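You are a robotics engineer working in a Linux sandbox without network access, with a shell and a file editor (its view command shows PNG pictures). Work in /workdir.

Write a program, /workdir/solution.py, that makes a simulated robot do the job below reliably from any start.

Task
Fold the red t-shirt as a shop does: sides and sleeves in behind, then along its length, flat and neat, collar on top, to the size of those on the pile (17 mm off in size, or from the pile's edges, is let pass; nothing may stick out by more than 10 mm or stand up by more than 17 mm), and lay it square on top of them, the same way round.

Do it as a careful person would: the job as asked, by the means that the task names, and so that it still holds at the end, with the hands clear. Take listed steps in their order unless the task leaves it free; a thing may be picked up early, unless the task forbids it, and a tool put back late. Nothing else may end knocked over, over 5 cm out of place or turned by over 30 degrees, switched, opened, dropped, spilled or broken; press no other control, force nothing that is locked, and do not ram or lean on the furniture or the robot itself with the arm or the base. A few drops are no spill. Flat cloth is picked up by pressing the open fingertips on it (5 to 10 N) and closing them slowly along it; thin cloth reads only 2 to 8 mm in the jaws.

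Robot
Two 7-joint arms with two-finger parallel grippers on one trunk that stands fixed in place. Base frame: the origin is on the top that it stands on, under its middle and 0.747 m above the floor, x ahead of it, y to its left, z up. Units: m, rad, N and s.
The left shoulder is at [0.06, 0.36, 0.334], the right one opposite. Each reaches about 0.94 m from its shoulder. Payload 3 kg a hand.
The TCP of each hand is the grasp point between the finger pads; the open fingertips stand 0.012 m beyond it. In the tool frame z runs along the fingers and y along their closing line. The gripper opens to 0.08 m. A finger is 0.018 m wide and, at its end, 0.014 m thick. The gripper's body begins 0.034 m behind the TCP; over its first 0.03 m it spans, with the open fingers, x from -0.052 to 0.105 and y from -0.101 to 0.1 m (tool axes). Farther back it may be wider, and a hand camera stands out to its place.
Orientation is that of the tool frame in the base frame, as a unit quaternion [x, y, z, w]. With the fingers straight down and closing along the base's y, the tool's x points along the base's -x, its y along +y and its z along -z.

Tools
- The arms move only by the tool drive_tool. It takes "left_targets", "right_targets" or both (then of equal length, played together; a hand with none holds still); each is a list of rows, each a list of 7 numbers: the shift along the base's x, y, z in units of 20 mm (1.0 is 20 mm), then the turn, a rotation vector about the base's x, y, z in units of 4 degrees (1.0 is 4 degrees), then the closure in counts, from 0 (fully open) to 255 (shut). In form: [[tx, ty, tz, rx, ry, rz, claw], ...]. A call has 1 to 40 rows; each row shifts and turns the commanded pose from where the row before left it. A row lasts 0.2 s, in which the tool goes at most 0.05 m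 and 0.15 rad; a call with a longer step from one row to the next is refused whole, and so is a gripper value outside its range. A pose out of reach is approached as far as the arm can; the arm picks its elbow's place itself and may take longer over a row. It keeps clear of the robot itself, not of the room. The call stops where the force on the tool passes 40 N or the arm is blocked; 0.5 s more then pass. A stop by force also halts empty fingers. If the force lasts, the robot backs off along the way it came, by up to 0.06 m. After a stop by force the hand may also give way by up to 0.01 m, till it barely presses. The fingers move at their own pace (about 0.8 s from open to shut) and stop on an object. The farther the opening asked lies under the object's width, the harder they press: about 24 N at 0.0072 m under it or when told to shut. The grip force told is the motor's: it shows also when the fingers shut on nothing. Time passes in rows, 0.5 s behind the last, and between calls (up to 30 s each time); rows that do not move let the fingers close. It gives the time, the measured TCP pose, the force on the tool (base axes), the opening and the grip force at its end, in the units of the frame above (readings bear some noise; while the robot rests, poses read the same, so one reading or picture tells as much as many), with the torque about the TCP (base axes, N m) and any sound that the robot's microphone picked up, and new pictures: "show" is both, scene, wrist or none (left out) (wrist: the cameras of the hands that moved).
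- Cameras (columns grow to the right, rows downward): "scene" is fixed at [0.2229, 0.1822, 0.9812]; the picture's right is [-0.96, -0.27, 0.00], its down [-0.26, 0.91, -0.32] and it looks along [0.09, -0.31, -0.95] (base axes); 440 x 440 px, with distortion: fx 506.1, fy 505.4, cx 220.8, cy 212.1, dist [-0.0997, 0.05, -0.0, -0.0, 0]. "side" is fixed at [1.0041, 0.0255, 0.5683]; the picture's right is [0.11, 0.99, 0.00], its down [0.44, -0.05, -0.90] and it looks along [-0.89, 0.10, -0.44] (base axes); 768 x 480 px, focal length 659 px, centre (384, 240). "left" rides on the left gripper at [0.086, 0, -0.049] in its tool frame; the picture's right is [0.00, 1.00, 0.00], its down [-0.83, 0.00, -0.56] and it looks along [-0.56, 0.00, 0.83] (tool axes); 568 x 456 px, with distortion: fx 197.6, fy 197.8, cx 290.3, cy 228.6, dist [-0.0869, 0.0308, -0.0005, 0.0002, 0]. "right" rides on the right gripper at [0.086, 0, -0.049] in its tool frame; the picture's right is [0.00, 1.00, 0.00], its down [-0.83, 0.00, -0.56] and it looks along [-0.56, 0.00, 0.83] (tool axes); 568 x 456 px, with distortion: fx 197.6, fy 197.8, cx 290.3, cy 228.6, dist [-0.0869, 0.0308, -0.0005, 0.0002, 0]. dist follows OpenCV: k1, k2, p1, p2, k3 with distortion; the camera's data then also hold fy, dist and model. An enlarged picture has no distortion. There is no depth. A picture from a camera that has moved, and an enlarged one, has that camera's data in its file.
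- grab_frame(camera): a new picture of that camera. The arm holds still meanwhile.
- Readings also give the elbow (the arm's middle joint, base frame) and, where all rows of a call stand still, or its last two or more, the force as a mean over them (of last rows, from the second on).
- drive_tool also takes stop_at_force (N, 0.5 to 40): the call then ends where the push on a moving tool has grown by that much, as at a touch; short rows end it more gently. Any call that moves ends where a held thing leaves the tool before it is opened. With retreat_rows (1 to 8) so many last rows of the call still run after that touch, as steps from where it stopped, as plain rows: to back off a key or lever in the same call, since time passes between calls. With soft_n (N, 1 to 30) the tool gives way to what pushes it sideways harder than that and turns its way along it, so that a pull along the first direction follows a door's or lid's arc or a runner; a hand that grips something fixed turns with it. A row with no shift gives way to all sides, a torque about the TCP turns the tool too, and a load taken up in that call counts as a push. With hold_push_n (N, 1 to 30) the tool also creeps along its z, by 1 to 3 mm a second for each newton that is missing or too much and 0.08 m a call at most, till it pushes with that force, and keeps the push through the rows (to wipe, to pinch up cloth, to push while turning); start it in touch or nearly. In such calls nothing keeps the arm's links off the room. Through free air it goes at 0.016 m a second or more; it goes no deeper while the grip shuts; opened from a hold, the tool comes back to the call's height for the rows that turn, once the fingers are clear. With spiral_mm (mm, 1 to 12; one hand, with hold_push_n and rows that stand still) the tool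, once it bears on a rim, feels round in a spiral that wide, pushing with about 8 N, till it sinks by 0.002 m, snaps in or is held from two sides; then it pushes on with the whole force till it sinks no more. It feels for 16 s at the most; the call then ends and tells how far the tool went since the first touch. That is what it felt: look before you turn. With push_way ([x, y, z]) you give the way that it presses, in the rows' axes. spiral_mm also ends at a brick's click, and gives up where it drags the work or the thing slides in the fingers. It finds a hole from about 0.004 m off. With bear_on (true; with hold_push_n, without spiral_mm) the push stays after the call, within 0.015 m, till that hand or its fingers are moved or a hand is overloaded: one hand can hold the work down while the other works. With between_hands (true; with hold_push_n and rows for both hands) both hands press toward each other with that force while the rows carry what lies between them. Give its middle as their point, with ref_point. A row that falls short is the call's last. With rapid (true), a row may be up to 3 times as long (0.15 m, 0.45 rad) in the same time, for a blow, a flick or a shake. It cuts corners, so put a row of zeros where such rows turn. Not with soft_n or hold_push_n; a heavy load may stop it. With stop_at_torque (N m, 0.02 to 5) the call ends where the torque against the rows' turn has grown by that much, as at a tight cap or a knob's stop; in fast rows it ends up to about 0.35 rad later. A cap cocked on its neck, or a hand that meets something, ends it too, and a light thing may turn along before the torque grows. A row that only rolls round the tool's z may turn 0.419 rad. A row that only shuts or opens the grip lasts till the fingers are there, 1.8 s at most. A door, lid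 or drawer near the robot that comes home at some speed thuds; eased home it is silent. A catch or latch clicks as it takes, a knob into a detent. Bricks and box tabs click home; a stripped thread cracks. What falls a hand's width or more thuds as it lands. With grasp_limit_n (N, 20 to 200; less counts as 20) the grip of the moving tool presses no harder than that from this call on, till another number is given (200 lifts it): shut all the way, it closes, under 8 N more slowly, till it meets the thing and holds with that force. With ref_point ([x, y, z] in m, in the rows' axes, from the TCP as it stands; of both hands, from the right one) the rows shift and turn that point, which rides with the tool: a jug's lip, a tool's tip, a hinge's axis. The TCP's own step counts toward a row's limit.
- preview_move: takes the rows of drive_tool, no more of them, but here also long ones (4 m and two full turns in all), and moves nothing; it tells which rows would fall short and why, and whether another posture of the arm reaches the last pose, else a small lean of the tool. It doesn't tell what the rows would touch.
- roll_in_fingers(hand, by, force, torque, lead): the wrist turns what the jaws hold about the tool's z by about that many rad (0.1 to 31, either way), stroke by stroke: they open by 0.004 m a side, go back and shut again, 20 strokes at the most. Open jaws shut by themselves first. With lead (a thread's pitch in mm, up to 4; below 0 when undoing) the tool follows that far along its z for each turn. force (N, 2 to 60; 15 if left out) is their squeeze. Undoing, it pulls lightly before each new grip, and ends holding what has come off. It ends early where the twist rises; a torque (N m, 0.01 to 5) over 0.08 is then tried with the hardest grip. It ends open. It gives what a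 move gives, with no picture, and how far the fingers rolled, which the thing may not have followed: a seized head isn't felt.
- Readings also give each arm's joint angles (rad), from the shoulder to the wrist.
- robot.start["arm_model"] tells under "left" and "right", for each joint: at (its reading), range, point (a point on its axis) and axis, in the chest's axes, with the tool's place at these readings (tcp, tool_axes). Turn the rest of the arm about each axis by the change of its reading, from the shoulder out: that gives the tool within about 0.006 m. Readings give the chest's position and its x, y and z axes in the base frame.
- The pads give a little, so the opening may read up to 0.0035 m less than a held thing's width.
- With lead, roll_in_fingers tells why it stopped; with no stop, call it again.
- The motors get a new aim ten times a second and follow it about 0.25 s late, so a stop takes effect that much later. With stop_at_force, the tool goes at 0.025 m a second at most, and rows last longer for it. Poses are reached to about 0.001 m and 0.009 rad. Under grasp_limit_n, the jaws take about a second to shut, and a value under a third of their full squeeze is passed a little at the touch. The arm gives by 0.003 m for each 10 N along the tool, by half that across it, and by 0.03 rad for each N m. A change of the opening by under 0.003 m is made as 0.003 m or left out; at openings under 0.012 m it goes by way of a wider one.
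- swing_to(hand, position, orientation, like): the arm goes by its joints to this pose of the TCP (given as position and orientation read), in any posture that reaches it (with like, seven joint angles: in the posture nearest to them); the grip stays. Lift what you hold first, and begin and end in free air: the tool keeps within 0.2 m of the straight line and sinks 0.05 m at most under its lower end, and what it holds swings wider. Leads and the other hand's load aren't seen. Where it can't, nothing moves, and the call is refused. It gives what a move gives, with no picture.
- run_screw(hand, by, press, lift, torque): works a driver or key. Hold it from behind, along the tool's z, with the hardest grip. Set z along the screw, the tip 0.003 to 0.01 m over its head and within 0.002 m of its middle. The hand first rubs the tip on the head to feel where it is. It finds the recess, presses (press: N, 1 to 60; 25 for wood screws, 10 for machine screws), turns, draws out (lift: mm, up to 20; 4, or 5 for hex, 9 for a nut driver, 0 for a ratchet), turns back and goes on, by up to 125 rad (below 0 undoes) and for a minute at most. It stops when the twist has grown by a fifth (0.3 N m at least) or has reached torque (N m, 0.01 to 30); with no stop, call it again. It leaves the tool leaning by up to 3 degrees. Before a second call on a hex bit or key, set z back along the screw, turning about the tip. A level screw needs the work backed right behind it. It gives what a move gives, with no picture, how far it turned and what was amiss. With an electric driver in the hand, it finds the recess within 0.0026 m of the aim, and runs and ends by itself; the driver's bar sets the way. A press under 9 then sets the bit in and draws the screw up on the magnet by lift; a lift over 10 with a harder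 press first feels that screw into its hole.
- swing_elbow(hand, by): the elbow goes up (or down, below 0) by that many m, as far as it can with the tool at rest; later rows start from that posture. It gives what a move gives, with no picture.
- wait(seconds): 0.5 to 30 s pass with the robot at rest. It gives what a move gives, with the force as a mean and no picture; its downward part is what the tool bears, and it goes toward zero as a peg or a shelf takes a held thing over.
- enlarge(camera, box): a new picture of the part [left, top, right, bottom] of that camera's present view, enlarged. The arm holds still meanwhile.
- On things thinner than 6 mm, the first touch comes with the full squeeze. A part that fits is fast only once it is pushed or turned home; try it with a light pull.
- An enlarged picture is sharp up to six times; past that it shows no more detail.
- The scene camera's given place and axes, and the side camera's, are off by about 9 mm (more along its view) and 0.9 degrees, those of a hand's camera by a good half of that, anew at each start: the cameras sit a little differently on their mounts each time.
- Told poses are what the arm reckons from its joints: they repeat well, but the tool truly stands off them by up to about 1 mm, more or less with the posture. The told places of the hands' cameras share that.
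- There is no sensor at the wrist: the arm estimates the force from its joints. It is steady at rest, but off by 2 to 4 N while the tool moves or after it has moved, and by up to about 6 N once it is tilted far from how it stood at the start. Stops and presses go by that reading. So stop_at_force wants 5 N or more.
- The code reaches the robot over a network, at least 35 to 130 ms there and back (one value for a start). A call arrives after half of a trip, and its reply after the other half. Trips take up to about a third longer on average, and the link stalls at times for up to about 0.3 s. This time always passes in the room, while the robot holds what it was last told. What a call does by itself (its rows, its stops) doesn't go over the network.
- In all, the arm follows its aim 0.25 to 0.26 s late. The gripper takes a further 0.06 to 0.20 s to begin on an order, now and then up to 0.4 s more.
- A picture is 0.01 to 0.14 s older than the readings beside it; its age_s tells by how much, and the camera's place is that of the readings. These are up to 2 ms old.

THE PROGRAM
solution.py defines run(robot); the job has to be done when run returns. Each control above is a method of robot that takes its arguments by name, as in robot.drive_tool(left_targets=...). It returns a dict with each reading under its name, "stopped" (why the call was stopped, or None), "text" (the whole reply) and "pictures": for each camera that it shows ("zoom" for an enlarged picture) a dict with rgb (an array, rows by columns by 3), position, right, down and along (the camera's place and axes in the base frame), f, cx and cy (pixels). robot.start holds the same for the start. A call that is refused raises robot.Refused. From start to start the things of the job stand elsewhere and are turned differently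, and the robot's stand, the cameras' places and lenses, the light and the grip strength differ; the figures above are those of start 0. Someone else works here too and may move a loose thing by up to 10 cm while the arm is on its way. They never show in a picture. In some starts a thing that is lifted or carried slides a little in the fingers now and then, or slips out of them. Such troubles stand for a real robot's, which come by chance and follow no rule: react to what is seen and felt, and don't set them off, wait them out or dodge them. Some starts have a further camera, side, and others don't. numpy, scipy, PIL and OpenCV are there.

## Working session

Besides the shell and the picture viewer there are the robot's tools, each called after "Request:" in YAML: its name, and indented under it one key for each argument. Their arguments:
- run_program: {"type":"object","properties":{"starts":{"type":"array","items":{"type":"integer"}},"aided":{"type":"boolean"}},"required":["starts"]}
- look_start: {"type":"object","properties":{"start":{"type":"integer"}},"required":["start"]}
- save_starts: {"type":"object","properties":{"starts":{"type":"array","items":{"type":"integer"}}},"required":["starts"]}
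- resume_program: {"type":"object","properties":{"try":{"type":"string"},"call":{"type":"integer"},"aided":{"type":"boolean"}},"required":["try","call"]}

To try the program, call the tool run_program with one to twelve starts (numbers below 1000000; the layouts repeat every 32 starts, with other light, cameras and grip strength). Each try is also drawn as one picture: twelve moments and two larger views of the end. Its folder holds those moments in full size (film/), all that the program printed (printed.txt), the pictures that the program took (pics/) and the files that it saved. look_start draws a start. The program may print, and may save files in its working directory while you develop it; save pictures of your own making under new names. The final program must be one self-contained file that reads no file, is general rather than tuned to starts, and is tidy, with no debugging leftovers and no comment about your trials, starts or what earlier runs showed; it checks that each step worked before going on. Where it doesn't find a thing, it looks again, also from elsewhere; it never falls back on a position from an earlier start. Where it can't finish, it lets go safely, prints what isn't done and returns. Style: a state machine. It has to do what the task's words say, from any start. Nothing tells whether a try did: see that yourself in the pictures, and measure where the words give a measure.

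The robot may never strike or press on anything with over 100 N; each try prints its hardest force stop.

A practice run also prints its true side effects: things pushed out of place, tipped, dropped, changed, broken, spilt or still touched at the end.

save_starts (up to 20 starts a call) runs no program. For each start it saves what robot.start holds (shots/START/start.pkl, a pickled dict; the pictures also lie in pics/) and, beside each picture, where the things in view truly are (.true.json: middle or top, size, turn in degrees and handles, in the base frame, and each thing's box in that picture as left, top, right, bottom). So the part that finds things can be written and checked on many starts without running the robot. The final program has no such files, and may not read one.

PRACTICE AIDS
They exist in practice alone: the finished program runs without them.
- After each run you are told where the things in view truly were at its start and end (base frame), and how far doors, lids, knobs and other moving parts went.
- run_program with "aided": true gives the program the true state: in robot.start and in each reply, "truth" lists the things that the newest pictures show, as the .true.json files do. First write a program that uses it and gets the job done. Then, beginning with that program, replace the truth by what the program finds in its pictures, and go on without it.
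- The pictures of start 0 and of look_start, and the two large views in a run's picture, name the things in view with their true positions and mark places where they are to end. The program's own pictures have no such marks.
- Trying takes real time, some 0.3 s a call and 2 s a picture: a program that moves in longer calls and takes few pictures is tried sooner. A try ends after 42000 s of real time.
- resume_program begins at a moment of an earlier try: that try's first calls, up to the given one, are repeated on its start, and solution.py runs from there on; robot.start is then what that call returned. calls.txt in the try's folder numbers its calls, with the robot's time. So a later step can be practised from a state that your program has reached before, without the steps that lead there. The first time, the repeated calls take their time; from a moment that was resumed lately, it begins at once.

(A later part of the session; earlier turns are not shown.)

View /workdir/v/a.png

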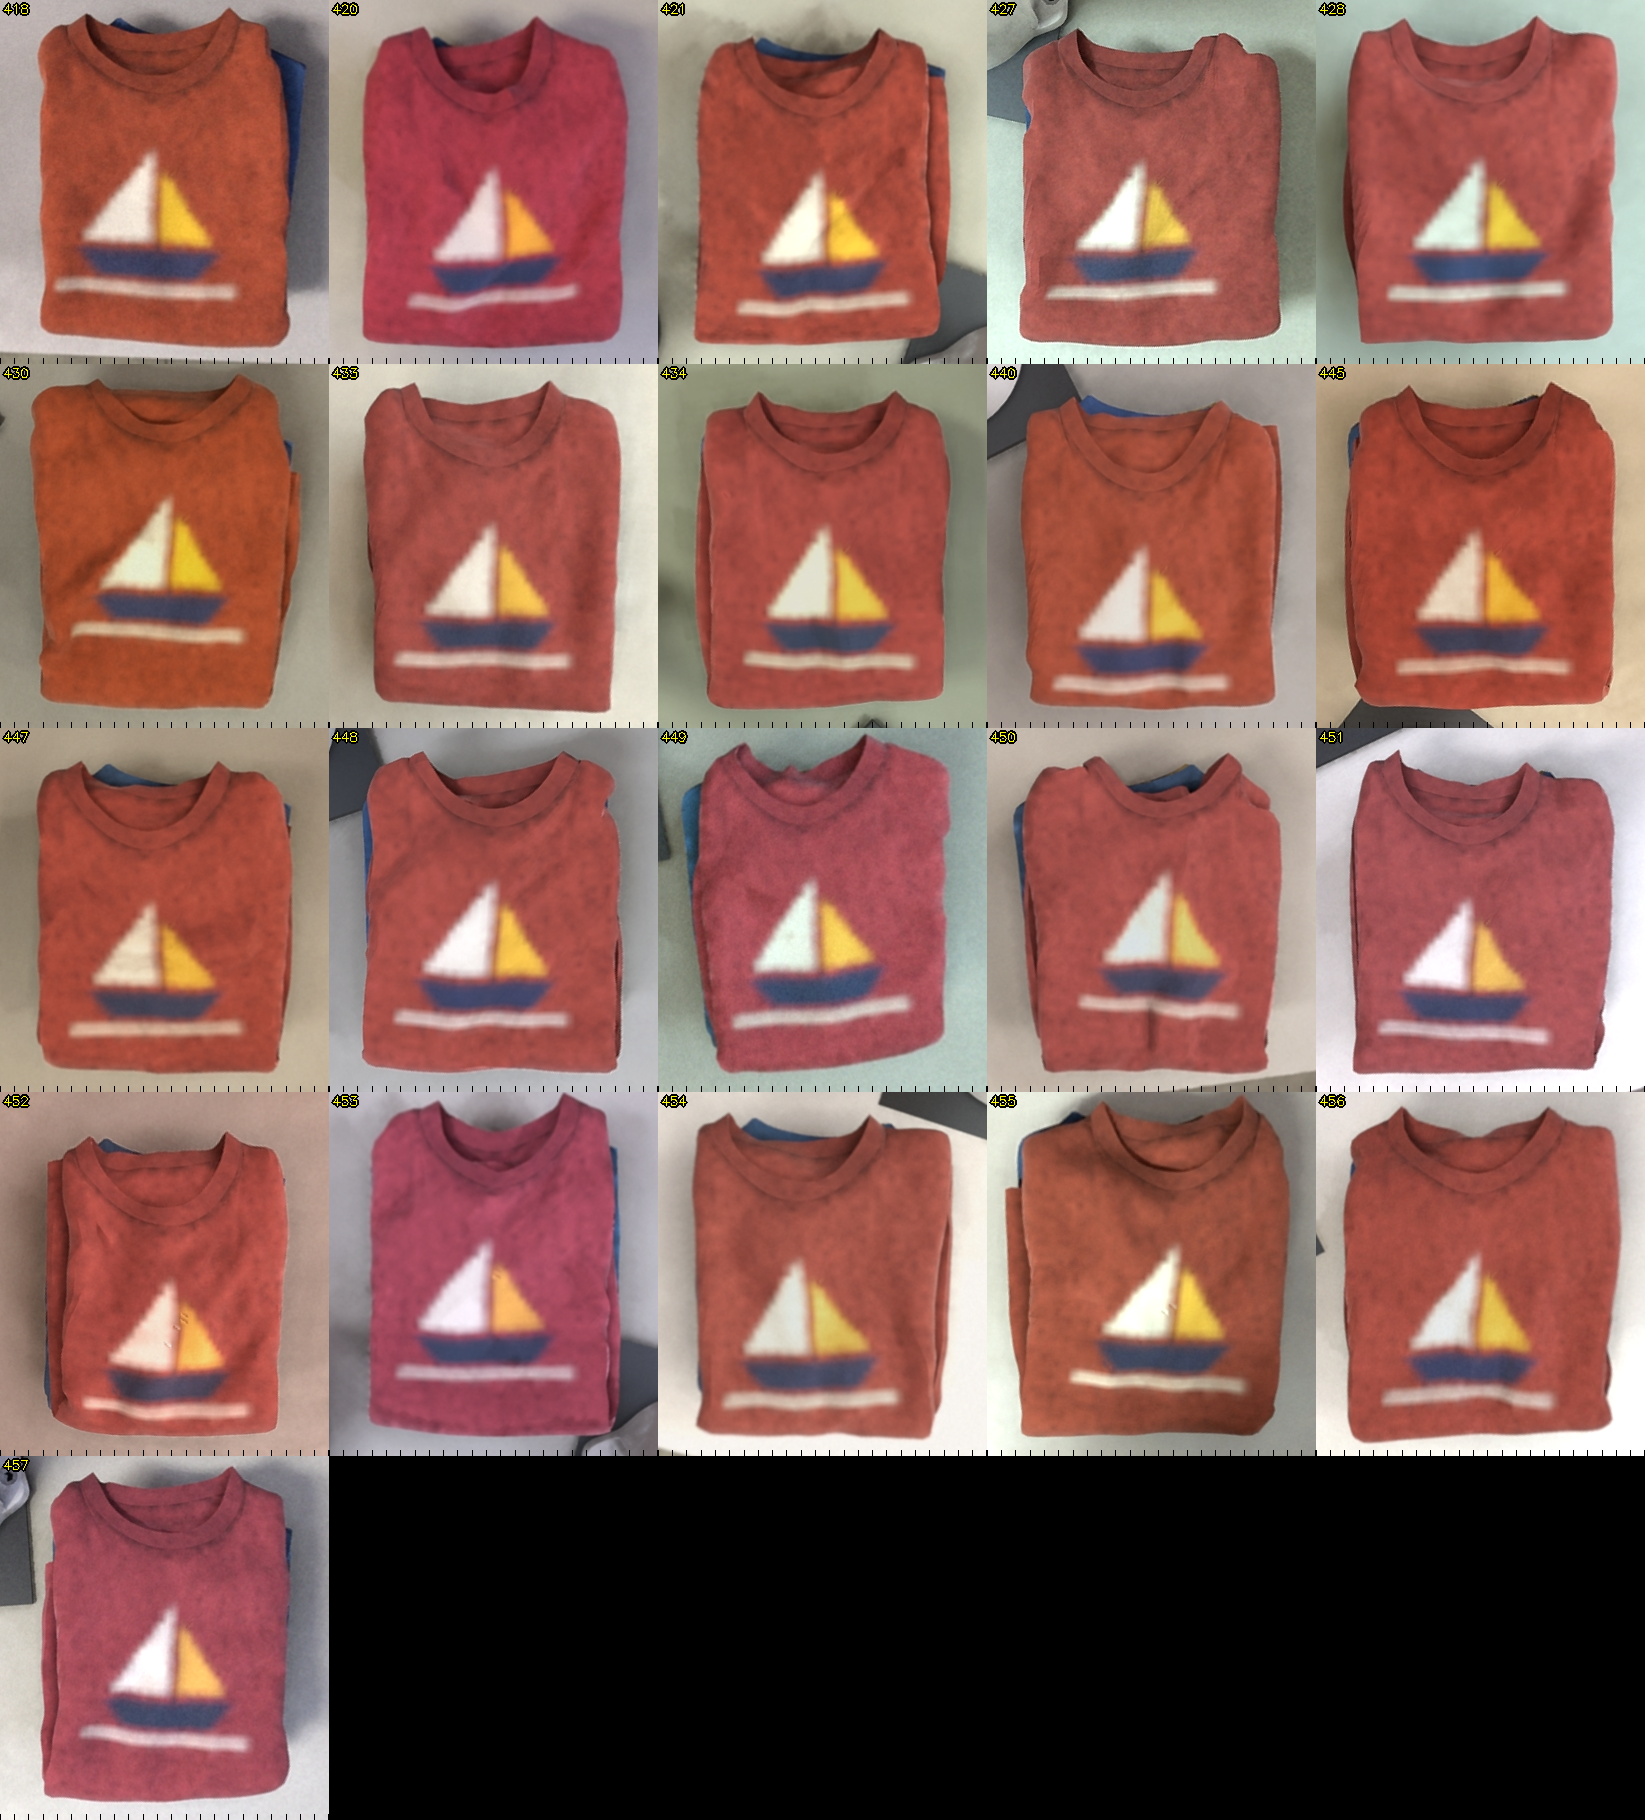

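```bash
cd /workdir/dev; mkdir -p /tmp/w; wc -l m*.py; cat m50_job.py
```

```text
    66 m00_head.py
   487 m10_motion.py
   130 m20_camera.py
   321 m30_sight.py
   582 m40_hands.py
   706 m50_job.py
    12 map1.py
    10 mk.py
    13 mkl.py
  2327 total


# ----------------------------------------------------------------------------------------------
# The job, as a state machine: each state does one step and gives the state that follows.
# ----------------------------------------------------------------------------------------------

THICKNESS, TOLERANCE, STICKING_OUT = 0.021, 0.017, 0.01
# How much longer and wider a shirt ends up, patted flat on the pile, than its creases are laid apart.
SPREADING = np.array([0.007, 0.016])
# The side folds open most at the shoulders, so they are laid closer there: by this much for each metre up from the middle.
TAPER = 0.046
# How much farther the pile's rounded rim reaches than it looks from above, and how well a length is measured.
RIM, ACCURACY = np.array([[0.0025, 0.0025], [0.0055, 0.0025]]), 0.0035
# How much farther in a side's crease comes to lie than halfway between the pinch and where it is let go.
SIDE_DRIFT = 0.008
# For each degree that it is pinched askew: how much more is taken of a sleeve, and how far a folded shirt hangs aside.
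SLEEVE_LOSS, SWAY = 0.001, 0.0007
# How far ahead of the robot the shirt is spread, and the radius of the room that it takes.
WORK_AHEAD, WORK_RADIUS = 0.3, 0.26
# The share of the unfolded shirt that may hang over the table's edge at no risk: in a stroke, which turns it, and in a fold.
SAFE_IN_STROKE, SAFE_IN_FOLD = 0.13, 0.22
SHIRT_CELLS = within(pattern())
PILE_SHIFTS = Grid((-0.26, -0.46), (0.33, 0.47), 0.02).xy.reshape(-1, 2).round(3)
# How far a hand shifts sideways between the pictures that give a height.
STEREO = (-0.05, 0.05, 0.0)
MOST_STEPS, MOST_TROUBLES, MOST_SLIDES, MOST_PATS = 280, 30, 4, 24
# The steps that have to be left for a shirt to be taken off the pile and folded anew.
STEPS_TO_REDO = 80


def cheapest(choices, cost, enough):
    """The lowest cost and its choice; the search ends at one that is low enough."""
    best = (math.inf, None)
    for choice in choices:
        best = min(best, (cost(choice), choice), key=lambda pair: pair[0])
        if best[0] < enough:
            break
    return best


class Fold:
    """A fold in the shirt's own axes.

    Each span is a place to pinch and the place to lay it on. The fingers close along one heading and from this opening,
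    and let go at this height. For each degree that they close askew, the last span is made shorter by the loss.
    """

    def __init__(self, spans, closing, opening, height, price=0.0, loss=0.0):
        self.spans, self.closing, self.opening, self.height = spans, closing, opening, height
        self.price, self.loss = price, loss
        self.crease = spans.mean(axis=1)
        if closing:
            self.crease[:, 0] = 0.0, SHOULDER


class Job:
    def __init__(self, robot):
        self.bench = Bench(robot)
        self.body = self.bench.body
        self.outline = self.frame = self.goal = self.home = self.shift = self.size = None
        self.released, self.edges, self.creases = {}, {}, {}
        self.stroked, self.bumps = [], []
        self.slides = self.pats = self.rejects = self.relapses = self.stuck = 0
        self.draws, self.spreads = 1, 0
        self.gauged = self.ridged = self.passed = False
        self.resume = self.survey
        self.undone = "the t-shirt is not folded"

    def run(self):
        state, troubles = self.resume, 0
        for steps_left in range(MOST_STEPS, 0, -1):
            try:
                state = state()
            except (Trouble, ValueError) as trouble:  # the latter where a picture leaves nothing to measure
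                print(f"{state.__name__}: {trouble}")
                troubles, self.stuck = troubles + 1, self.stuck + 1
                if isinstance(trouble, Lost) or troubles == MOST_TROUBLES:
                    break
                if isinstance(trouble, Untidy) and self.resume == self.check_pile and steps_left < STEPS_TO_REDO:
                    break
                if isinstance(trouble, Untidy) or self.stuck > 5 and self.resume in (self.check_folds, self.locate_pile):
                    self.resume, self.undone = self.make_room, "the t-shirt is not folded"
                    self.draws, self.stuck = 2, 0
                state = self.recover
            if state is None:
                return
        self.give_up()

    def recover(self):
        self.bench.let_go()
        return self.resume

    def give_up(self):
        try:
            self.bench.let_go()
            if self.home is not None:
                self.draw_pile_home()
        except Trouble as trouble:
            print(f"clearing up: {trouble}")
        print(f"Not done: {self.undone}.")

    # Getting to know the place

    def survey(self):
        """Finds the table's edge and the pile from high up."""
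        bench, body = self.bench, self.body
        for view in WIDE_VIEWS:
            bench.view(*view)
            pictures = [bench.picture(h) for h in HANDS]
            if view is WIDE_VIEWS[0]:
                table = bench.table = Table(pictures, body.table)
                # A top that ends right in front of the robot has open room beyond it; a deep one may stand against a wall.
                ahead = table.far + (0.35 if table.far < 0.58 else 0.0)
                behind = max(-table.normal @ arm.foot for arm in body.arms.values())
                body.walls = [(table.normal, ahead), (-table.normal, behind + 0.28)]
            try:
                bench.set_pile(Pile(pictures, bench.table))
            except Trouble:
                continue
            bench.table.find_sides(pictures, bench.pile.frame.place(packet_pattern()))
            self.resume = self.size_up if self.gauged else self.gauge
            return self.resume
        raise Lost("the pile is not in sight")

    def gauge(self):
        """Touches a bare spot of the table with each hand, and sets its camera right by the fingertips."""
        bench, body = self.bench, self.body
        cloth = bench.look(0.02).points[::40]
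        ring = [[*(0.1 * direction(a)), 0] for a in range(0, 360, 45)]
        heights = []
        for hand in HANDS:
            def price(origins, _):
                gaps = np.linalg.norm(origins[:, None] - cloth, axis=2).min(axis=1)
                return excess(0.12 - gaps) + 10 * np.linalg.norm(origins - [0.4, 0.1 * SIDE[hand]], axis=1)

            spot = bench.sites([0], ring, {hand: [[0, 0, 0]]}, price, 1)[0].origin
            plan = body.plan([{hand: [Way(at(spot, HOVER), heading(spot - body.arms[hand].foot), give=(30, 10, 0), claw=0),
                                      Way(at(spot, 0.012)), Way(at(spot, -0.025), speed=0.006), Way(at(spot, HOVER))]}])
            bench.begin(plan)
            bench.check(body.move(part(plan.ways, 0, 2)))
            self.place_camera(hand)
            if not body.move(part(plan.ways, 2, 3), stop_at_force=6):
                raise Trouble("the table top was not felt")
            heights.append(body.tip(hand)[2] - tip_rise(body.now[hand].pose[4]))
            bench.check(body.move(part(plan.ways, 3)))
            bench.rest()
        body.table = bench.table.height = float(np.mean(heights))
        return self.align_cameras

    def place_camera(self, hand):
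        pose = self.body.measured(hand)
        around = pose[:3] + np.array([[x, y, 0] for x in (-0.03, 0.025) for y in (-0.07, 0.07)]) @ rotation(pose).T
        self.bench.camera_shifts[hand] += camera_shift(self.bench.enlarged(hand, self.bench.picture(hand), around), pose)

    def align_cameras(self):
        """Turns each hand about its camera, and sets the camera's axes right so that its pictures agree."""
        bench, body = self.bench, self.body
        self.resume, self.gauged = self.survey, True
        shots = {h: [(bench.picture(h), body.measured(h))] for h in HANDS}
        for yaw, pitch in ((-40, 18), (0, -15), (40, 18)):
            turned = rotation([0, 0, 0, yaw, pitch, 0])
            bench.check(body.move({h: [Way(picture.position + turned @ ((pose[:3] - picture.position) @ rotation(pose)),
                                           yaw, pitch, give=EXACT)] for h, ((picture, pose), *_) in shots.items()}))
            for hand in HANDS:
                shots[hand].append((bench.picture(hand), body.measured(hand)))
        bench.camera_turns = {h: camera_turn(*zip(*shots[h]), bench.table.height) for h in HANDS}
        return self.survey

    def size_up(self):
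        """Measures the height of the pile, and the size to fold to."""
        bench, pile = self.bench, self.bench.pile
        self.resume = self.survey
        pictures = bench.measure_pile(STEREO)
        pile.top += np.median(pile.surface(pictures, -0.03, 0.03)[:, 2]) + ROUNDING / 2
        pile.measure(pictures[-1:], bench.table)
        self.size = pile.size - SPREADING
        return self.make_room

    def make_room(self):
        """Draws the pile aside if it stands where the shirt has to be spread."""
        bench, pile = self.bench, self.bench.pile
        self.resume = self.make_room
        # On a narrow top that lies askew, the room is on its wider side.
        middle = WORK_AHEAD * np.array([1, -bench.table.normal[1] * np.interp(bench.table.far, [0.35, 0.45], [1.2, 0])])
        if pile.beside(middle) > WORK_RADIUS:
            return self.inspect
        outline = bench.look()
        outline = outline if pile.beside(outline.middle) > 0.03 else None
        hand, places = bench.nearest_first(pile.middle)[0], pile.middle + PILE_SHIFTS
        prices = (bench.routes(PILE_SHIFTS, outline)[0] + excess(WORK_RADIUS + 0.07 - pile.beside(middle - PILE_SHIFTS))
                  + 3 * bench.awkward(hand, places, pile.top)
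                  + excess(0.13 - bench.table.inset(places), *[places @ normal + 0.22 - far for normal, far in self.body.walls[:1]]))
        self.shift_pile(PILE_SHIFTS[prices.argmin()], 0.025, outline)
        return self.inspect

    def shift_pile(self, shift, thickness, cloth=None):
        """Draws the pile along and looks where it has got to."""
        bench = self.bench
        self.home = bench.pile.middle if self.home is None else self.home
        bench.drag(shift, thickness, cloth)
        seen, = bench.look_at_pile(is_blue if cloth else is_red_or_blue)
        if seen.area < 0.02:
            raise Trouble("the pile is not in sight")
        off = np.diff(bench.pile.overhang(seen.points), axis=0)[0] / 2 @ bench.pile.frame.axes
        bench.set_pile(bench.pile.moved(off))
        if norm(off) > 0.03:
            raise Trouble("the pile has not come all the way")

    # Spreading the shirt out

    def inspect(self):
        """Looks at the unfolded shirt and chooses the next step."""
        self.resume, self.edges = self.inspect, {}
        outline = self.outline = self.bench.look()
        if self.bench.pile.beside(outline.points).min() < -0.02 or self.stuck > 5:
            return self.gather
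        if self.draws or self.stuck > 2:
            return self.draw_out
        self.frame = outline.hem()
        if self.frame is not None:
            self.released = {hand: self.frame.place(SLEEVE_TIP * [1, SIDE[hand]]) for hand in HANDS}
            self.spreads = 0
            whole, flaps = outline.refine(self.frame, pattern()), self.flaps()
            if self.front_up():
                return self.turn_round
            # A collar that two strokes have not brought out lies underneath.
            if flaps and (0 in flaps or self.flap_width(0) < 0.06):
                return self.smooth
            if max(map(self.flap_width, range(len(FLAPS)))) < 0.03 + 0.007 * self.rejects and whole.scale.min() > 0.92:
                self.frame = Frame(whole.origin, whole.angle)
                return self.fold_side
            self.rejects += bool(self.stroked)
        return self.spread if self.spreads < 2 and self.far_corners() else self.draw_out

    def front_up(self):
        """Whether the print on the chest shows. On a flap that lies over the back it shows only in part, or nearer to the hem."""
        return (self.outline.printed > (0.0026 if 0 in self.flaps() else 0.0015)
                and self.frame.own(self.outline.print_points)[:, 0].mean() > 0.222)

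    def lowest_corners(self):
        """The corners that hung down while two hands held the shirt, the lowest one first."""
        hull = self.outline.hull()
        drops = (hull - self.released["right"]) @ perp(self.released["left"] - self.released["right"])
        return hull[np.argsort(-drops)[:max(1, np.sum(drops > 0.6 * drops.max()))]]

    def far_corners(self):
        """The two corners farthest apart, the left one first, but not the same two again; None if they are too close."""
        hull, again = self.outline.hull(), len(self.released) == 2
        pair = max(itertools.product(self.lowest_corners() if again else hull, hull), key=lambda p: norm(p[0] - p[1]))
        left, right = sorted(pair, key=lambda corner: -corner[1])
        return (left, right) if norm(left - right) > (0.36 if again else 0.41) and left[1] > right[1] + 0.1 else None

    def lead_corner(self):
        """The corner to draw the shirt out by, and the hand for it: the one that hung lowest, if the shirt has hung."""
        if len(self.released) == 1:
            (hand, place), = self.released.items()
            return self.outline.farthest(place), OTHER[hand]
        if len(self.released) == 2:
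            # Now and then the farther hand takes it, so that the same tangle doesn't come round again.
            corner, self.relapses = self.lowest_corners()[0], self.relapses + 1
            return corner, self.bench.nearest_first(corner)[self.relapses % 3 == 0]
        return self.outline.farthest(self.outline.middle), "right"

    def handle(self, plan, thickness):
        """Pinches, carries and lets go as planned."""
        ways = self.bench.pinch(plan, self.outline, thickness)
        self.released = {}
        self.bench.carry(ways)
        self.stuck = 0

    def shake_out(self, plan):
        self.handle(plan, 0.008)
        self.draws, self.spreads = max(self.draws - 1, 0), self.spreads + 1 if len(plan.ways) == 2 else 0
        self.released = {hand: ways[-3].tip[:2] for hand, ways in plan.ways.items()}
        self.stroked, self.slides = [], 0
        return self.inspect

    def farther(self, place):
        """How much farther from the edge to pinch near this place, for the pinches that failed there."""
        return 0.005 * self.bench.misses(place)

    def corner_grip(self, corner, inset, turn, play, opening):
        """A grip on a corner, clear of the table's edge, with the fingers closing so many degrees off the way that it points."""
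        table, farther = self.bench.table, self.farther(corner)
        place, outward = self.outline.tip(corner, inset + farther)
        return Grip(place - max(0, 0.016 + farther - table.inset(place)) * table.normal, outward + turn, play, opening + farther)
< truncated lines 298-462 >
...= self.make_fold(self.side_folds(self.frame.own(self.outline.points)))
        if fold is None:
            return self.slide
        side = int(np.sign(fold.spans[0, 0, 1]))
        self.edges[side] = fold.spans[..., 1].mean() - side * SIDE_DRIFT
        return self.check_folds

    def fold_length(self):
        """Folds the upper half back over the lower one, so that the collar comes to lie on top."""
        outline, frame = self.outline, self.frame
        own, middle, shoulders = frame.own(outline.points), (self.creases[1] + self.creases[-1]) / 2, []
        for side in (1, -1):
            edge = outline.edge(frame, 1, side, 0.37, 0.395)[:, 1]
            place = np.array([SHOULDER + 0.006, (np.median(edge) if len(edge) else self.creases[side](SHOULDER)) - side * 0.018])
            if outline.shows(frame.place([place]))[0]:
                place[0] = own[np.abs(own[:, 1] - place[1]) < 0.002, 0].max()
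            shoulders.append(place)
        # Shoulders that lie rolled over look lower than they are, so the pattern has an equal say.
        crease, spans = (np.mean(shoulders, axis=0)[0] + SHOULDER) / 2 - self.size[0], []
        for shoulder in shoulders:
            along, across = shoulder - [0.033 + self.farther(frame.place(shoulder)), 0]
            spans.append([[along, across], [2 * crease - along, across + middle(2 * crease - along) - middle(along)]])
        if self.make_fold([Fold(np.array(spans), 0, 0.034, 0.022)]) is None:
            return self.slide
        self.frame, self.shift = Frame(frame.place([crease, middle(crease)]), frame.angle + 180), None
        return self.locate_pile

    def fold_price(self, fold, site, shifts=0.0):
        """A rough price for a fold with the shirt lying in this frame, or shifted from there."""
        bench, spans, prices = self.bench, site.place(fold.spans) + shifts, []
        for left, right in itertools.permutations(np.moveaxis(spans, -3, 0)):
            prices.append(bench.awkward("left", left, 0) + bench.awkward("right", right, 0)
                          + 0.05 * excess(right[..., 1] - left[..., 1] + 0.15 - 0.6 * np.linalg.norm(left - right, axis=-1)))
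        grips, ends = spans[..., 0, :], site.place([fold.crease]) + shifts
        return (fold.price + np.min(np.sum(prices, axis=-1), axis=0) + excess(-0.01 - bench.table.inset(ends)).sum(axis=(-1, -2))
                + 4 * excess(0.03 - bench.table.inset(grips), 0.09 - grips[..., 0]).sum(axis=-1))

    def least_fold_price(self, folds, origins, angle):
        return np.min([self.fold_price(fold, Frame((0, 0), angle), origins[:, None, None]) for fold in folds], axis=0)

    def fold_options(self, folds, site):
        """The most promising of these folds with the shirt lying in this frame, and the ways to make it."""
        fold = min(folds, key=lambda f: self.fold_price(f, site))
        spans = site.place(fold.spans)
        on_table = self.bench.table.inset(spans[:, 0]).min() > 0.012
        return fold, self.bench.folding(spans, site.angle + fold.closing, fold.opening, fold.height) if on_table else []

    def fold_cost(self, folds, site):
        fold, options = self.fold_options(folds, site)
        return fold.price + self.bench.cost(options, 25) + self.risk(site.origin, site.angle, SAFE_IN_FOLD)

    def fold_site(self, folds):
        """The cost of one of these folds where the shirt would lie best for it, and its frame there."""
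        turns = np.arange(-108, 109, 6) if self.edges else np.arange(-60, 61, 5)
        sites = self.shirt_sites(self.frame.angle + turns, {}, lambda origins, angle: (
            self.least_fold_price(folds, origins, angle) + self.risk(origins, angle, SAFE_IN_FOLD)))
        return cheapest(sites, lambda site: self.fold_cost(folds, site), 35)

    def make_fold(self, folds):
        """Makes one of these folds and gives it. Where there is no room, gives None and sets the goal to slide the shirt to."""
        here = self.fold_cost(folds, self.frame)
        if here == math.inf and self.slides and self.frame.offset(self.goal, self.shape()) < 0.005:
            here, self.frame = self.fold_cost(folds, self.goal), self.goal
        if here > (50 if self.edges or self.slides else 10) and self.slides < MOST_SLIDES:
            there, self.goal = self.fold_site(folds)
            if there < 0.6 * here:
                return None
        if here == math.inf:
            raise Untidy("there is no room to fold the t-shirt where it lies")
        fold, options = self.fold_options(folds, self.frame)
        plan, (start, end) = self.body.plan(options, 25), self.frame.place(fold.spans[-1])
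        hand = min(HANDS, key=lambda h: norm(plan.ways[h][2].tip[:2] - start))
        askew = min(abs(skew(plan.ways[hand], self.frame.angle + fold.closing)), 35)
        self.body.adjust(plan, {hand: fold.loss * askew * unit(start - end)}, 5)
        self.handle(plan, 0.002 if len(self.edges) < 2 else 0.006)
        self.slides, self.stroked = 0, list(set(self.stroked))
        return fold

    def slide(self):
        """Slides the flat shirt toward where there is room for the next step."""
        bench = self.bench
        places = self.frame.own(self.outline.grid.xy[::16, ::16].reshape(-1, 2))
        places = places[(self.outline.depth(self.frame.place(places)) > 0.025) & (places[:, 0] < 0.38)]
        goals = [self.frame.toward(self.goal, share, places.mean(axis=0)) for share in (1.0, 0.6, 0.35)]
        choices = ((goal, bench.sliding(places, self.frame, goal)[ranks]) for ranks in (slice(12), slice(12, None)) for goal in goals)
        choice = cheapest(choices, lambda choice: bench.cost(choice[1], 20), 60)[1]
        if choice:
            bench.push(self.body.plan(choice[1], 20), self.outline, 0.002 + 0.005 * len(self.edges))
            self.frame = choice[0]
        self.slides += 1 if choice else MOST_SLIDES
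        return self.resume

    # Laying the shirt on the pile

    def locate_pile(self):
        """Looks at the pile again, and finds how far it has to come for both hands to reach over it."""
        self.resume = self.locate_pile
        self.bench.rest()
        self.bench.measure_pile()
        if self.shift is None:
            self.shift = self.pile_shift()
        return self.check_packet

    def pile_shift(self):
        bench, pile = self.bench, self.bench.pile

        def cost(shift):
            stand = pile.moved(shift)
            over = bench.cost(bench.laying(stand.frame, stand.top + 0.05, stand), pile=stand) + 8 * shift.any()
            return max(over, self.pickup_site(shift)[0] / 2) if over < 40 else 2 * over

        prices, reach = bench.routes(PILE_SHIFTS)[0], 0
        for hand in HANDS:
            across = SIDE[hand] * np.sign(pile.frame.axes[1, 1]) * 0.05
            for along, height in ((0.03, 0.08), (0.225, 0.26)):
                reach += bench.awkward(hand, pile.frame.place([along, across]) + PILE_SHIFTS, height)
        shifts = PILE_SHIFTS[scattered(PILE_SHIFTS, prices + 0.15 * reach, 3) + scattered(PILE_SHIFTS, prices + reach, 7)]
        shift = cheapest([np.zeros(2), *shifts], cost, 30)[1]
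        return np.zeros(2) if shift is None else shift

    def in_the_way(self, xy, shift):
        """A price for cloth at these places while the pile is drawn along by this shift."""
        legs = (self.bench.routes(shift[None])[1][0], shift)
        return sum(excess(0.025 - self.bench.pile.beside(xy - leg)).sum(axis=-1) for leg in legs) * shift.any()

    def pickup_cost(self, site, shift):
        bench, stand = self.bench, self.bench.pile.moved(shift)
        if self.in_the_way(site.place(packet_pattern()[::10]), shift) > 4:
            return math.inf
        return bench.cost(bench.laying(site, bench.table.height, stand), 25, stand)

    def pickup_site(self, shift):
        """The cost of carrying the folded shirt to the shifted pile from where it would lie best for that, and its frame there."""
        bench, pile, cloth = self.bench, self.bench.pile, packet_pattern()[::10]

        def price(origins, angle):
            return ((wrap(angle - pile.frame.angle) / 25) ** 2 + (wrap(angle - self.frame.angle) / 50) ** 2
                    + 3 * self.in_the_way(origins[:, None] + Frame((0, 0), angle).place(cloth), shift)
                    + 20 * np.linalg.norm(origins + 0.11 * direction(angle) - [0.35, 0], axis=1))

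        grips = {h: [[0.03, SIDE[h] * np.sign(pile.frame.axes[1, 1]) * 0.05, 0]] for h in HANDS}
        sites = bench.sites(pile.frame.angle + np.arange(-60, 61, 12), np.c_[cloth, 0 * cloth[:, 0]], grips, price, 10)
        return cheapest(sites, lambda site: self.pickup_cost(site, shift), 45)

    def check_packet(self):
        """Measures the folded shirt on the table and chooses what has to be moved before it can go on the pile."""
        bench = self.bench
        self.resume = self.locate_pile
        outline = self.outline = bench.look(0.012)
        fitted = outline.fit(packet_pattern(bench.pile.size), self.frame.angle + np.arange(-40, 41, 4))
        self.frame = Frame(fitted.origin, fitted.angle)
        longer, wider = np.ptp(self.frame.own(outline.points), axis=0) - self.size - SPREADING
        # A collar that stands up makes the shirt look short, and falls flat when it is carried.
        if not (-0.05 < longer < 0.04 and -0.026 < wider < 0.016) or outline.printed < 0.001:
            raise Untidy("the folded t-shirt has not got the size of the others, with its front on top")
        self.undone = "the folded t-shirt does not lie on the pile"
        here = self.pickup_cost(self.frame, self.shift)
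        if here > 50 * (1 + self.slides) and self.slides < MOST_SLIDES:
            there, self.goal = self.pickup_site(self.shift)
            if there < 0.7 * here:
                return self.slide
        return self.fetch_pile if self.shift.any() and here < math.inf else self.carry

    def fetch_pile(self):
        """Draws the pile to where both hands reach over it."""
        shift, self.shift = self.shift, None
        self.shift_pile(shift, 0.008, self.outline)
        self.shift = np.zeros(2)
        return self.locate_pile

    def carry(self):
        """Lays the folded shirt on the pile: with both hands, which keeps it flatter, or else with one."""
        bench, pile, level = self.bench, self.bench.pile, self.bench.table.height
        try:
            plan = self.body.plan(bench.laying(self.frame, level, pile), 25)
        except NoWay:
            hand = bench.nearest_first(pile.middle)[0]
            bench.stand_aside(OTHER[hand])
            plan = self.body.plan(bench.laying(self.frame, level, pile, [hand]))
        # A shirt that is pinched askew hangs to one side, so the hands go that much to the other.
        askew = np.clip(np.mean([skew(ways, self.frame.angle) for ways in plan.ways.values()]), -13, 13)
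        self.body.adjust(plan, dict.fromkeys(plan.ways, SWAY * askew * pile.frame.axes[1]), 7)
        ways = bench.pinch(plan, self.outline, 0.012)
        self.resume, self.ridged, self.passed, self.pats = self.check_pile, len(ways) == 1, False, 0
        bench.carry(ways)
        return self.check_pile

    def check_pile(self):
        """Measures how far the shirt stands up, and compares its edges with those of the pile under it."""
        bench, pile = self.bench, self.bench.pile
        self.resume = self.check_pile
        if not self.pats:
            bench.rest()
        pictures = bench.look_down(pile.middle, pile.top, STEREO)
        shirt, both = bench.look_at_pile(is_red, is_red_or_blue, pictures=pictures[-1:])
        if not shirt.area or pile.beside(shirt.points).min() > 0:
            return self.check_packet
        self.undone = "the t-shirt does not lie flat and square on the pile"
        self.outline, beyond = shirt, pile.overhang(shirt.points) - RIM
        surface = pile.surface(pictures, 0.0, 0.06)
        surface = surface[shirt.depth(surface[:, :2]) > 0.012] - THICKNESS * UP
        standing = np.percentile(surface[:, 2], 99) if len(surface) else math.inf
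        sticking = shirt.protrusion(pile.frame, pile.size)
        print(f"edges beyond those of the pile: {np.round(1000 * beyond.T).astype(int).tolist()} mm, "
              f"sticking out: {1000 * sticking:.0f} mm, standing up: {1000 * standing:.0f} mm")
        # A second look only has to confirm the first, so it needs less of a margin.
        margin = ACCURACY / 2 if self.passed else ACCURACY
        off = max(np.abs([*beyond, beyond.sum(axis=0)]).max() + margin, (pile.overhang(both.points) - RIM - beyond).max())
        flat_enough = (0.65 if self.pats < MOST_PATS / 2 else 0.9) * TOLERANCE
        if off < 2 * TOLERANCE and standing > flat_enough and self.pats < MOST_PATS:
            high = surface[surface[:, 2] > 0.55 * TOLERANCE]
            self.bumps = high[scattered(high[:, :2], -high[:, 2], 4), :2]
            return self.pat
        if max(off, standing) > TOLERANCE or sticking > STICKING_OUT:
            # The same cloth spreads in much the same way again, so the next folds make up for half of the misfit.
            if off < 2.5 * TOLERANCE:
                self.size = np.clip(self.size - beyond.sum(axis=0) / 2, *(pile.size - SPREADING + [[-0.012], [0.012]]))
            raise Untidy(self.undone)
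        self.passed = True
        return self.finish if self.home is None else self.return_pile

    def pat(self):
        """Presses the bumps flat. A ridge along the front is smoothed instead, by opening the fingers on it."""
        bench = self.bench
        places = bench.pile.frame.place([[0.15, 0], [0.085, 0]]) if self.ridged else self.bumps
        openings = np.arange(0.025, 0.061, 0.007) if self.ridged else [0.02]
        self.ridged, self.pats = False, self.pats + max(len(places), 3)
        for place in places:
            with contextlib.suppress(NoWay):
                plan = self.body.plan(bench.patting(place, openings[0], 10 if len(openings) > 1 else 60), 40)
                (hand, tip), = bench.touch(plan, None, 0.012).items()
                bench.check(self.body.move({hand: [Way(tip, claw=claw_for(opening)) for opening in openings]
                                            + plan.ways[hand][1::-1]}))
        return self.check_pile

    def return_pile(self):
        self.undone = "the pile is not back in its place"
        self.draw_pile_home()
        self.pats = min(self.pats, MOST_PATS // 4)
        return self.check_pile

    def draw_pile_home(self):
        self.bench.rest()
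        if norm(self.home - self.bench.pile.middle) > 0.02:
            self.shift_pile(self.home - self.bench.pile.middle, 0.016)
        self.home = None

    def finish(self):
        self.resume, self.undone = self.finish, "the hands are not at rest"
        self.bench.rest()
        print("Done: the red t-shirt lies folded on the pile.")
        return None


def run(robot):
    Job(robot).run()
```

```bash
cd /workdir/dev; sed -n 296,465p m50_job.py; cat t49.py; cat t48.py; cat top.py
```

```text
        places = {h: inner[np.argmin(bench.awkward(h, inner, level) - 30 * outline.depth(inner)
                                     + excess(0.04 - bench.table.inset(inner)))] for h in HANDS}
        hand = min(HANDS, key=lambda h: bench.awkward(h, places[h], level) - SIDE[h] * places[h][1])
        place, goal = places[hand], bench.open_place(hand)
        bench.stand_aside(OTHER[hand])
        self.handle(self.body.plan(bench.pinching(
            {hand: bench.easy_grip(hand, place, 0.05)},
            {hand: [Way(at(place, level + lift)), Way(at(goal, level + lift), give=FREE), Way(at(goal, floor + 0.04))]},
            level)), 0.03)
        return self.inspect

    def draw_out(self):
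        """Lifts the shirt by one corner and lays it down at full length, which shows the corner opposite."""
        return self.draw(*self.lead_corner())

    def turn_round(self):
        """Draws the shirt out with its sides changed over, so that it comes to lie on its other face next time."""
        own = self.frame.own(self.outline.points)
        return self.draw(self.outline.points[np.argmax(own[:, 1] + 0.1 * own[:, 0])], "right")

    def draw(self, corner, hand):
        bench, grip = self.bench, self.corner_grip(corner, 0.012, 90, 12, 0.032)
        if bench.awkward(hand, grip.place, 0) + bench.crowded(grip.place, 0.01) > 6:
            return self.gather
        bench.stand_aside(OTHER[hand])
        try:
            plan = self.body.plan(bench.drawing(hand, grip, self.outline.middle))
        except NoWay:
            return self.gather
        return self.shake_out(plan)

    def spread(self):
        """Hangs the shirt between two corners and lays it down away from the robot."""
        # The first time, the shirt hangs doubled from a diagonal, and would slide off if that were laid at the table's edge.
        margin = 0.012 if self.spreads else 0.05
        for turns in ((0, 0), (0, 90), (90, 0)):
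            grips = {hand: self.corner_grip(corner, 0.016, turn, 45, 0.036)
                     for hand, corner, turn in zip(HANDS, self.far_corners(), turns)}
            try:
                plan = self.body.plan(self.bench.spreading(grips, turns, margin), 25)
            except NoWay:
                continue
            return self.shake_out(plan)
        return self.draw_out

    def flap_width(self, flap):
        rim, way = FLAPS[flap]
        return np.percentile(self.outline.shortfall(self.frame.place(rim), way @ self.frame.axes), 70)

    def flaps(self):
        """The widths of the flaps that are worth a stroke, by their numbers; that of the collar is 0."""
        widths = {flap: self.flap_width(flap) for flap, (_, way) in enumerate(FLAPS)
                  if self.stroked.count(flap) < 2 and np.sign(way[1]) not in self.edges}
        return {flap: width for flap, width in widths.items() if width > 0.02 + 0.007 * self.stroked.count(flap)}

    def smooth(self):
        """Slides the shirt to where it lies safely, and strokes open its upper edge, which lands folded over."""
        bench, frame = self.bench, self.frame
        flap, width = max(self.flaps().items(), key=lambda pair: pair[1] - 0.06 * abs(FLAPS[pair[0]][1][1]) ** 0.5)

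        def cost(site):
            return bench.cost(bench.stroking(site, flap, width), 25)

        if not self.edges and self.slides < 2 and (not (self.stroked or self.slides)
                                                   or cost(frame) + self.risk(frame.origin, frame.angle, SAFE_IN_STROKE) > 70):
            self.goal = self.stroke_site(cost, SAFE_IN_STROKE) or self.stroke_site(cost, SAFE_IN_FOLD) or frame
            if frame.offset(self.goal, HALF_SHIRT) > 0.02:
                return self.slide
        try:
            plan = self.body.plan(bench.stroking(frame, flap, width, self.size[1] / 2 if self.edges else BODY), 40)
        except NoWay:
            self.stroked.append(flap)
        else:
            bench.push(plan, self.outline, 0.004 + 0.004 * len(self.edges))
        # The first stroke only rolls a very wide flap up, so it isn't counted against that flap.
        self.stroked.append(flap if self.stroked or width < 0.15 else None)
        self.slides = 0
        return self.resume

    def risk(self, origins, angle, safe):
        """A price for more than this share of the unfolded shirt hanging over the table's edge, for frames with these origins."""
        table = self.bench.table
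        reaches = np.sort(Frame((0, 0), angle).place(SHIRT_CELLS) @ table.normal)
        return excess(1 - np.searchsorted(reaches, table.inset(origins)) / len(reaches) - safe) * (not self.edges)

    def stroke_site(self, cost, safe):
        """The frame in which the shirt would lie best for a stroke with this cost, and if it can be for the first fold too."""
        folds, hands = self.side_folds(pattern()), {h: [[0.06, 0, 0], [LENGTH + 0.04, 0, 0]] for h in HANDS}

        def price(origins, angle):
            folding = self.least_fold_price(folds, origins, angle)
            return np.minimum(folding, 20 + 0.05 * folding) + self.risk(origins, angle, safe)

        return cheapest(self.shirt_sites(np.arange(-50, 51, 5), hands, price), lambda site: (
            max(min(self.fold_cost(folds, site), 35), cost(site) + self.risk(site.origin, site.angle, safe))), 35)[1]

    def shirt_sites(self, angles, hands, price):
        """Frames that the shirt can be slid to, the best one first. price adds to theirs, by origin and angle."""
        bench, frame, cloth = self.bench, self.frame, self.shape()[::10]
        middle, loose = cloth.mean(axis=0), np.isin(np.sign(cloth[:, 1]), list(self.edges), invert=True)

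        def whole_price(origins, angle):
            turn = Frame((0, 0), angle)
            hanging = np.maximum(0, -bench.table.inset(origins[:, None] + turn.place(cloth))).mean(axis=1)
            shifts = origins + turn.place(middle) - frame.place(middle)
            halfway = Frame(frame.place(middle), (angle + frame.angle) / 2).place(cloth - middle) + shifts[:, None] / 2
            return (price(origins, angle) + ((angle - frame.angle) / (40 if self.edges else 20)) ** 2
                    + 500 * hanging + 30 * excess(hanging - 0.025)
                    + 0.02 * excess(np.linalg.norm(shifts, axis=1)) + 0.3 * bench.crowded(halfway, -0.01, 0.15).sum(axis=1))

        return bench.sites(angles, np.c_[cloth, 0.3 * loose], hands, whole_price, 10)

    # Folding

    def shape(self):
        return pattern(self.edges.get(-1, -1.0), self.edges.get(1, 1.0))

    def check_folds(self):
        """Finds the shirt as it should lie by now, measures its side folds and chooses the next fold."""
        self.resume = self.check_folds
        outline = self.outline = self.bench.look()
        fitted = outline.fit(self.shape(), self.frame.angle + np.arange(-60, 61, 4))
        frame = self.frame = Frame(fitted.origin, fitted.angle)
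        if outline.agreement(frame.place(self.shape()), 0.015).mean() < 0.5:
            raise Untidy("the t-shirt has lost its shape")
        if not self.edges and self.front_up():
            return self.turn_round
        for side, wanted in self.edges.items():
            edge = outline.edge(frame, 1, side, 0.02, 0.39)
            self.creases[side] = np.poly1d(np.polyfit(*edge.T, 1) if len(edge) > 25 else [wanted])
            if (np.abs(edge[:, 1] - wanted) > 0.025).any():
                raise Untidy("a side fold is not straight")
        if self.flaps():
            return self.smooth
        return self.fold_side if len(self.edges) < 2 else self.fold_length

    def side_folds(self, own):
        """The side folds to choose from, for a shirt with these places of its own. The nearer the hem, the better."""
        folds, table = [], self.bench.table
        for side, along in itertools.product([s for s in (1, -1) if s not in self.edges], (0.0, 0.03, 0.06)):
            half, spans = own * [1, side], []
            for corner, slope, inset in (([along, BODY], 1.0, [0.012, -0.009]), (SLEEVE_TIP, 0.3, [-0.003, -0.012])):
                # A corner that hangs over the table's edge is taken to be where it belongs, and has to be slid in first.
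                if table.inset(self.frame.place(np.multiply(corner, [1, side]))) > -0.015:
                    corner = half[np.argmax(half[:, 1] - slope * np.abs(half[:, 0] - corner[0]))]
                place = np.add(corner, inset) + np.sign(inset) * self.farther(self.frame.place(np.multiply(corner, [1, side])))
                width = self.size[1] - TAPER * (place[0] - 0.19)
                crease = side * self.creases[-side](place[0]) + width if self.edges else width / 2
                spans.append([place, [place[0], 2 * (crease + SIDE_DRIFT) - place[1]]])
            folds.append(Fold(np.array(spans) * [1, side], 90, 0.026, 0.014, 1.3 * excess(along), SLEEVE_LOSS))
        return folds

    def fold_side(self):
        """Folds a side in over the back, sleeve and all."""
        self.resume = self.check_folds
        fold = self.make_fold(self.side_folds(self.frame.own(self.outline.points)))
        if fold is None:
            return self.slide
        side = int(np.sign(fold.spans[0, 0, 1]))
        self.edges[side] = fold.spans[..., 1].mean() - side * SIDE_DRIFT
        return self.check_folds

    def fold_length(self):
        """Folds the upper half back over the lower one, so that the collar comes to lie on top."""
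        outline, frame = self.outline, self.frame
        own, middle, shoulders = frame.own(outline.points), (self.creases[1] + self.creases[-1]) / 2, []
        for side in (1, -1):
            edge = outline.edge(frame, 1, side, 0.37, 0.395)[:, 1]
            place = np.array([SHOULDER + 0.006, (np.median(edge) if len(edge) else self.creases[side](SHOULDER)) - side * 0.018])
            if outline.shows(frame.place([place]))[0]:
"""flattened last views of the shirt on the pile"""
from top import *
import re
class Tb:
    covers=staticmethod(lambda xy:np.ones(xy.shape[:-1],bool))
def flat(run,n,z,cell=0.0007):
    p=load(run,n); c=p.position[:2]+p.axes[2][:2]*(z-p.position[2])/p.axes[2][2]
    o=S.Outline([p],S.is_red,z,Tb,S.Grid(c-.2,c+.2,.0015))
    if not 0.028<o.area<0.055: return None
    f=o.fit(S.packet_pattern()); F=S.Frame(f.origin,f.angle)
    if F.own(o.print_points)[:,0].mean()>0.115: F=S.Frame(F.place([.22,0]),F.angle+180)
    g=S.Grid((-0.015,-0.115),(0.24,0.115),cell); px=p.project(np.dstack([F.place(g.xy),np.full(g.shape,z)])).astype(np.float32)
    return cv2.remap(p.rgb,px[...,0],px[...,1],cv2.INTER_LINEAR),p,o,F
def last(run): return max(int(os.path.basename(f).split('_')[0]) for f in glob.glob(f'../runs/{run}/pics/*_zoom.png') if json.load(open(f[:-3]+'json'))['along'][2]<-0.93)
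def bright(im): return np.clip(im*(170/np.median(im[100:250,100:230,0])),0,255).astype(np.uint8)
if __name__=='__main__':
    ims=[]
    for d in sorted(x for a in sys.argv[1:] for x in glob.glob(f'../runs/{a}*')):
        if 'Done:' not in open(d+'/printed.txt').read(): continue
        r=flat(d[8:],last(d[8:]),0.071)
        if r:
            im=bright(r[0])
            for k in range(24): im[:6,int(k*10/.7):int(k*10/.7)+1]=0
            ims.append((im[::-1,::-1],d[-3:]))
    sheet(ims,5,329,364)
"""top views at each look: t48.py RUN:first:count ..."""
from top import *
import json
ims=[]
for a in sys.argv[1:]:
    run,i,c=a.split(':'); ns=[]
    for f in glob.glob(f'../runs/{run}/pics/*_left.json'):
        n=int(os.path.basename(f).split('_')[0]); p=json.load(open(f))['position']
        if abs(p[1]-0.2)<0.01 and p[2]>0.42 and os.path.exists(f'../runs/{run}/pics/{n+2:03d}_zoom.png'): ns.append(n)
    ims+=[top(run,n) for n in sorted(ns)[int(i):int(i)+int(c)]]
sheet(ims,5,300,234)
"""top views from an unaided run's pictures: top.py RUN:n,n,n ..."""
from ld import *
import json
def load(run,n):
    f,=glob.glob(f'/workdir/runs/{run}/pics/{n:03d}_*.png'); d=json.load(open(f[:-3]+'json')); d['rgb']=cv2.imread(f)[:,:,::-1]; return S.Picture(d)
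def top(run,n,h=-0.003):
    g=S.Grid((-0.05,-0.4),(0.65,0.5),0.002); rgb,seen=g.flatten(load(run,n),h); im=np.ascontiguousarray(rgb*seen[...,None])
    for x in np.arange(0,0.61,0.1):
        for y in np.arange(-0.3,0.41,0.1):
            i,j=g.index([x,y]); cv2.circle(im,(int(j),int(i)),2 if abs(y)>.01 else 3,(0,0,255),-1)
    return im[::-1,::-1],f'{run[-3:]} {n}'
if __name__=='__main__':
    sheet([top(a.split(':')[0],int(n)) for a in sys.argv[1:] for n in a.split(':')[1].split(',')],3,450,350)
```

```bash
cd /workdir/dev; python3 t49.py 087; ls /workdir; ls /workdir/tries | tail -30
```

```text
dev
pics
runs
shots
solution.py
start0
vls: cannot access '/workdir/tries': No such file or directory
```

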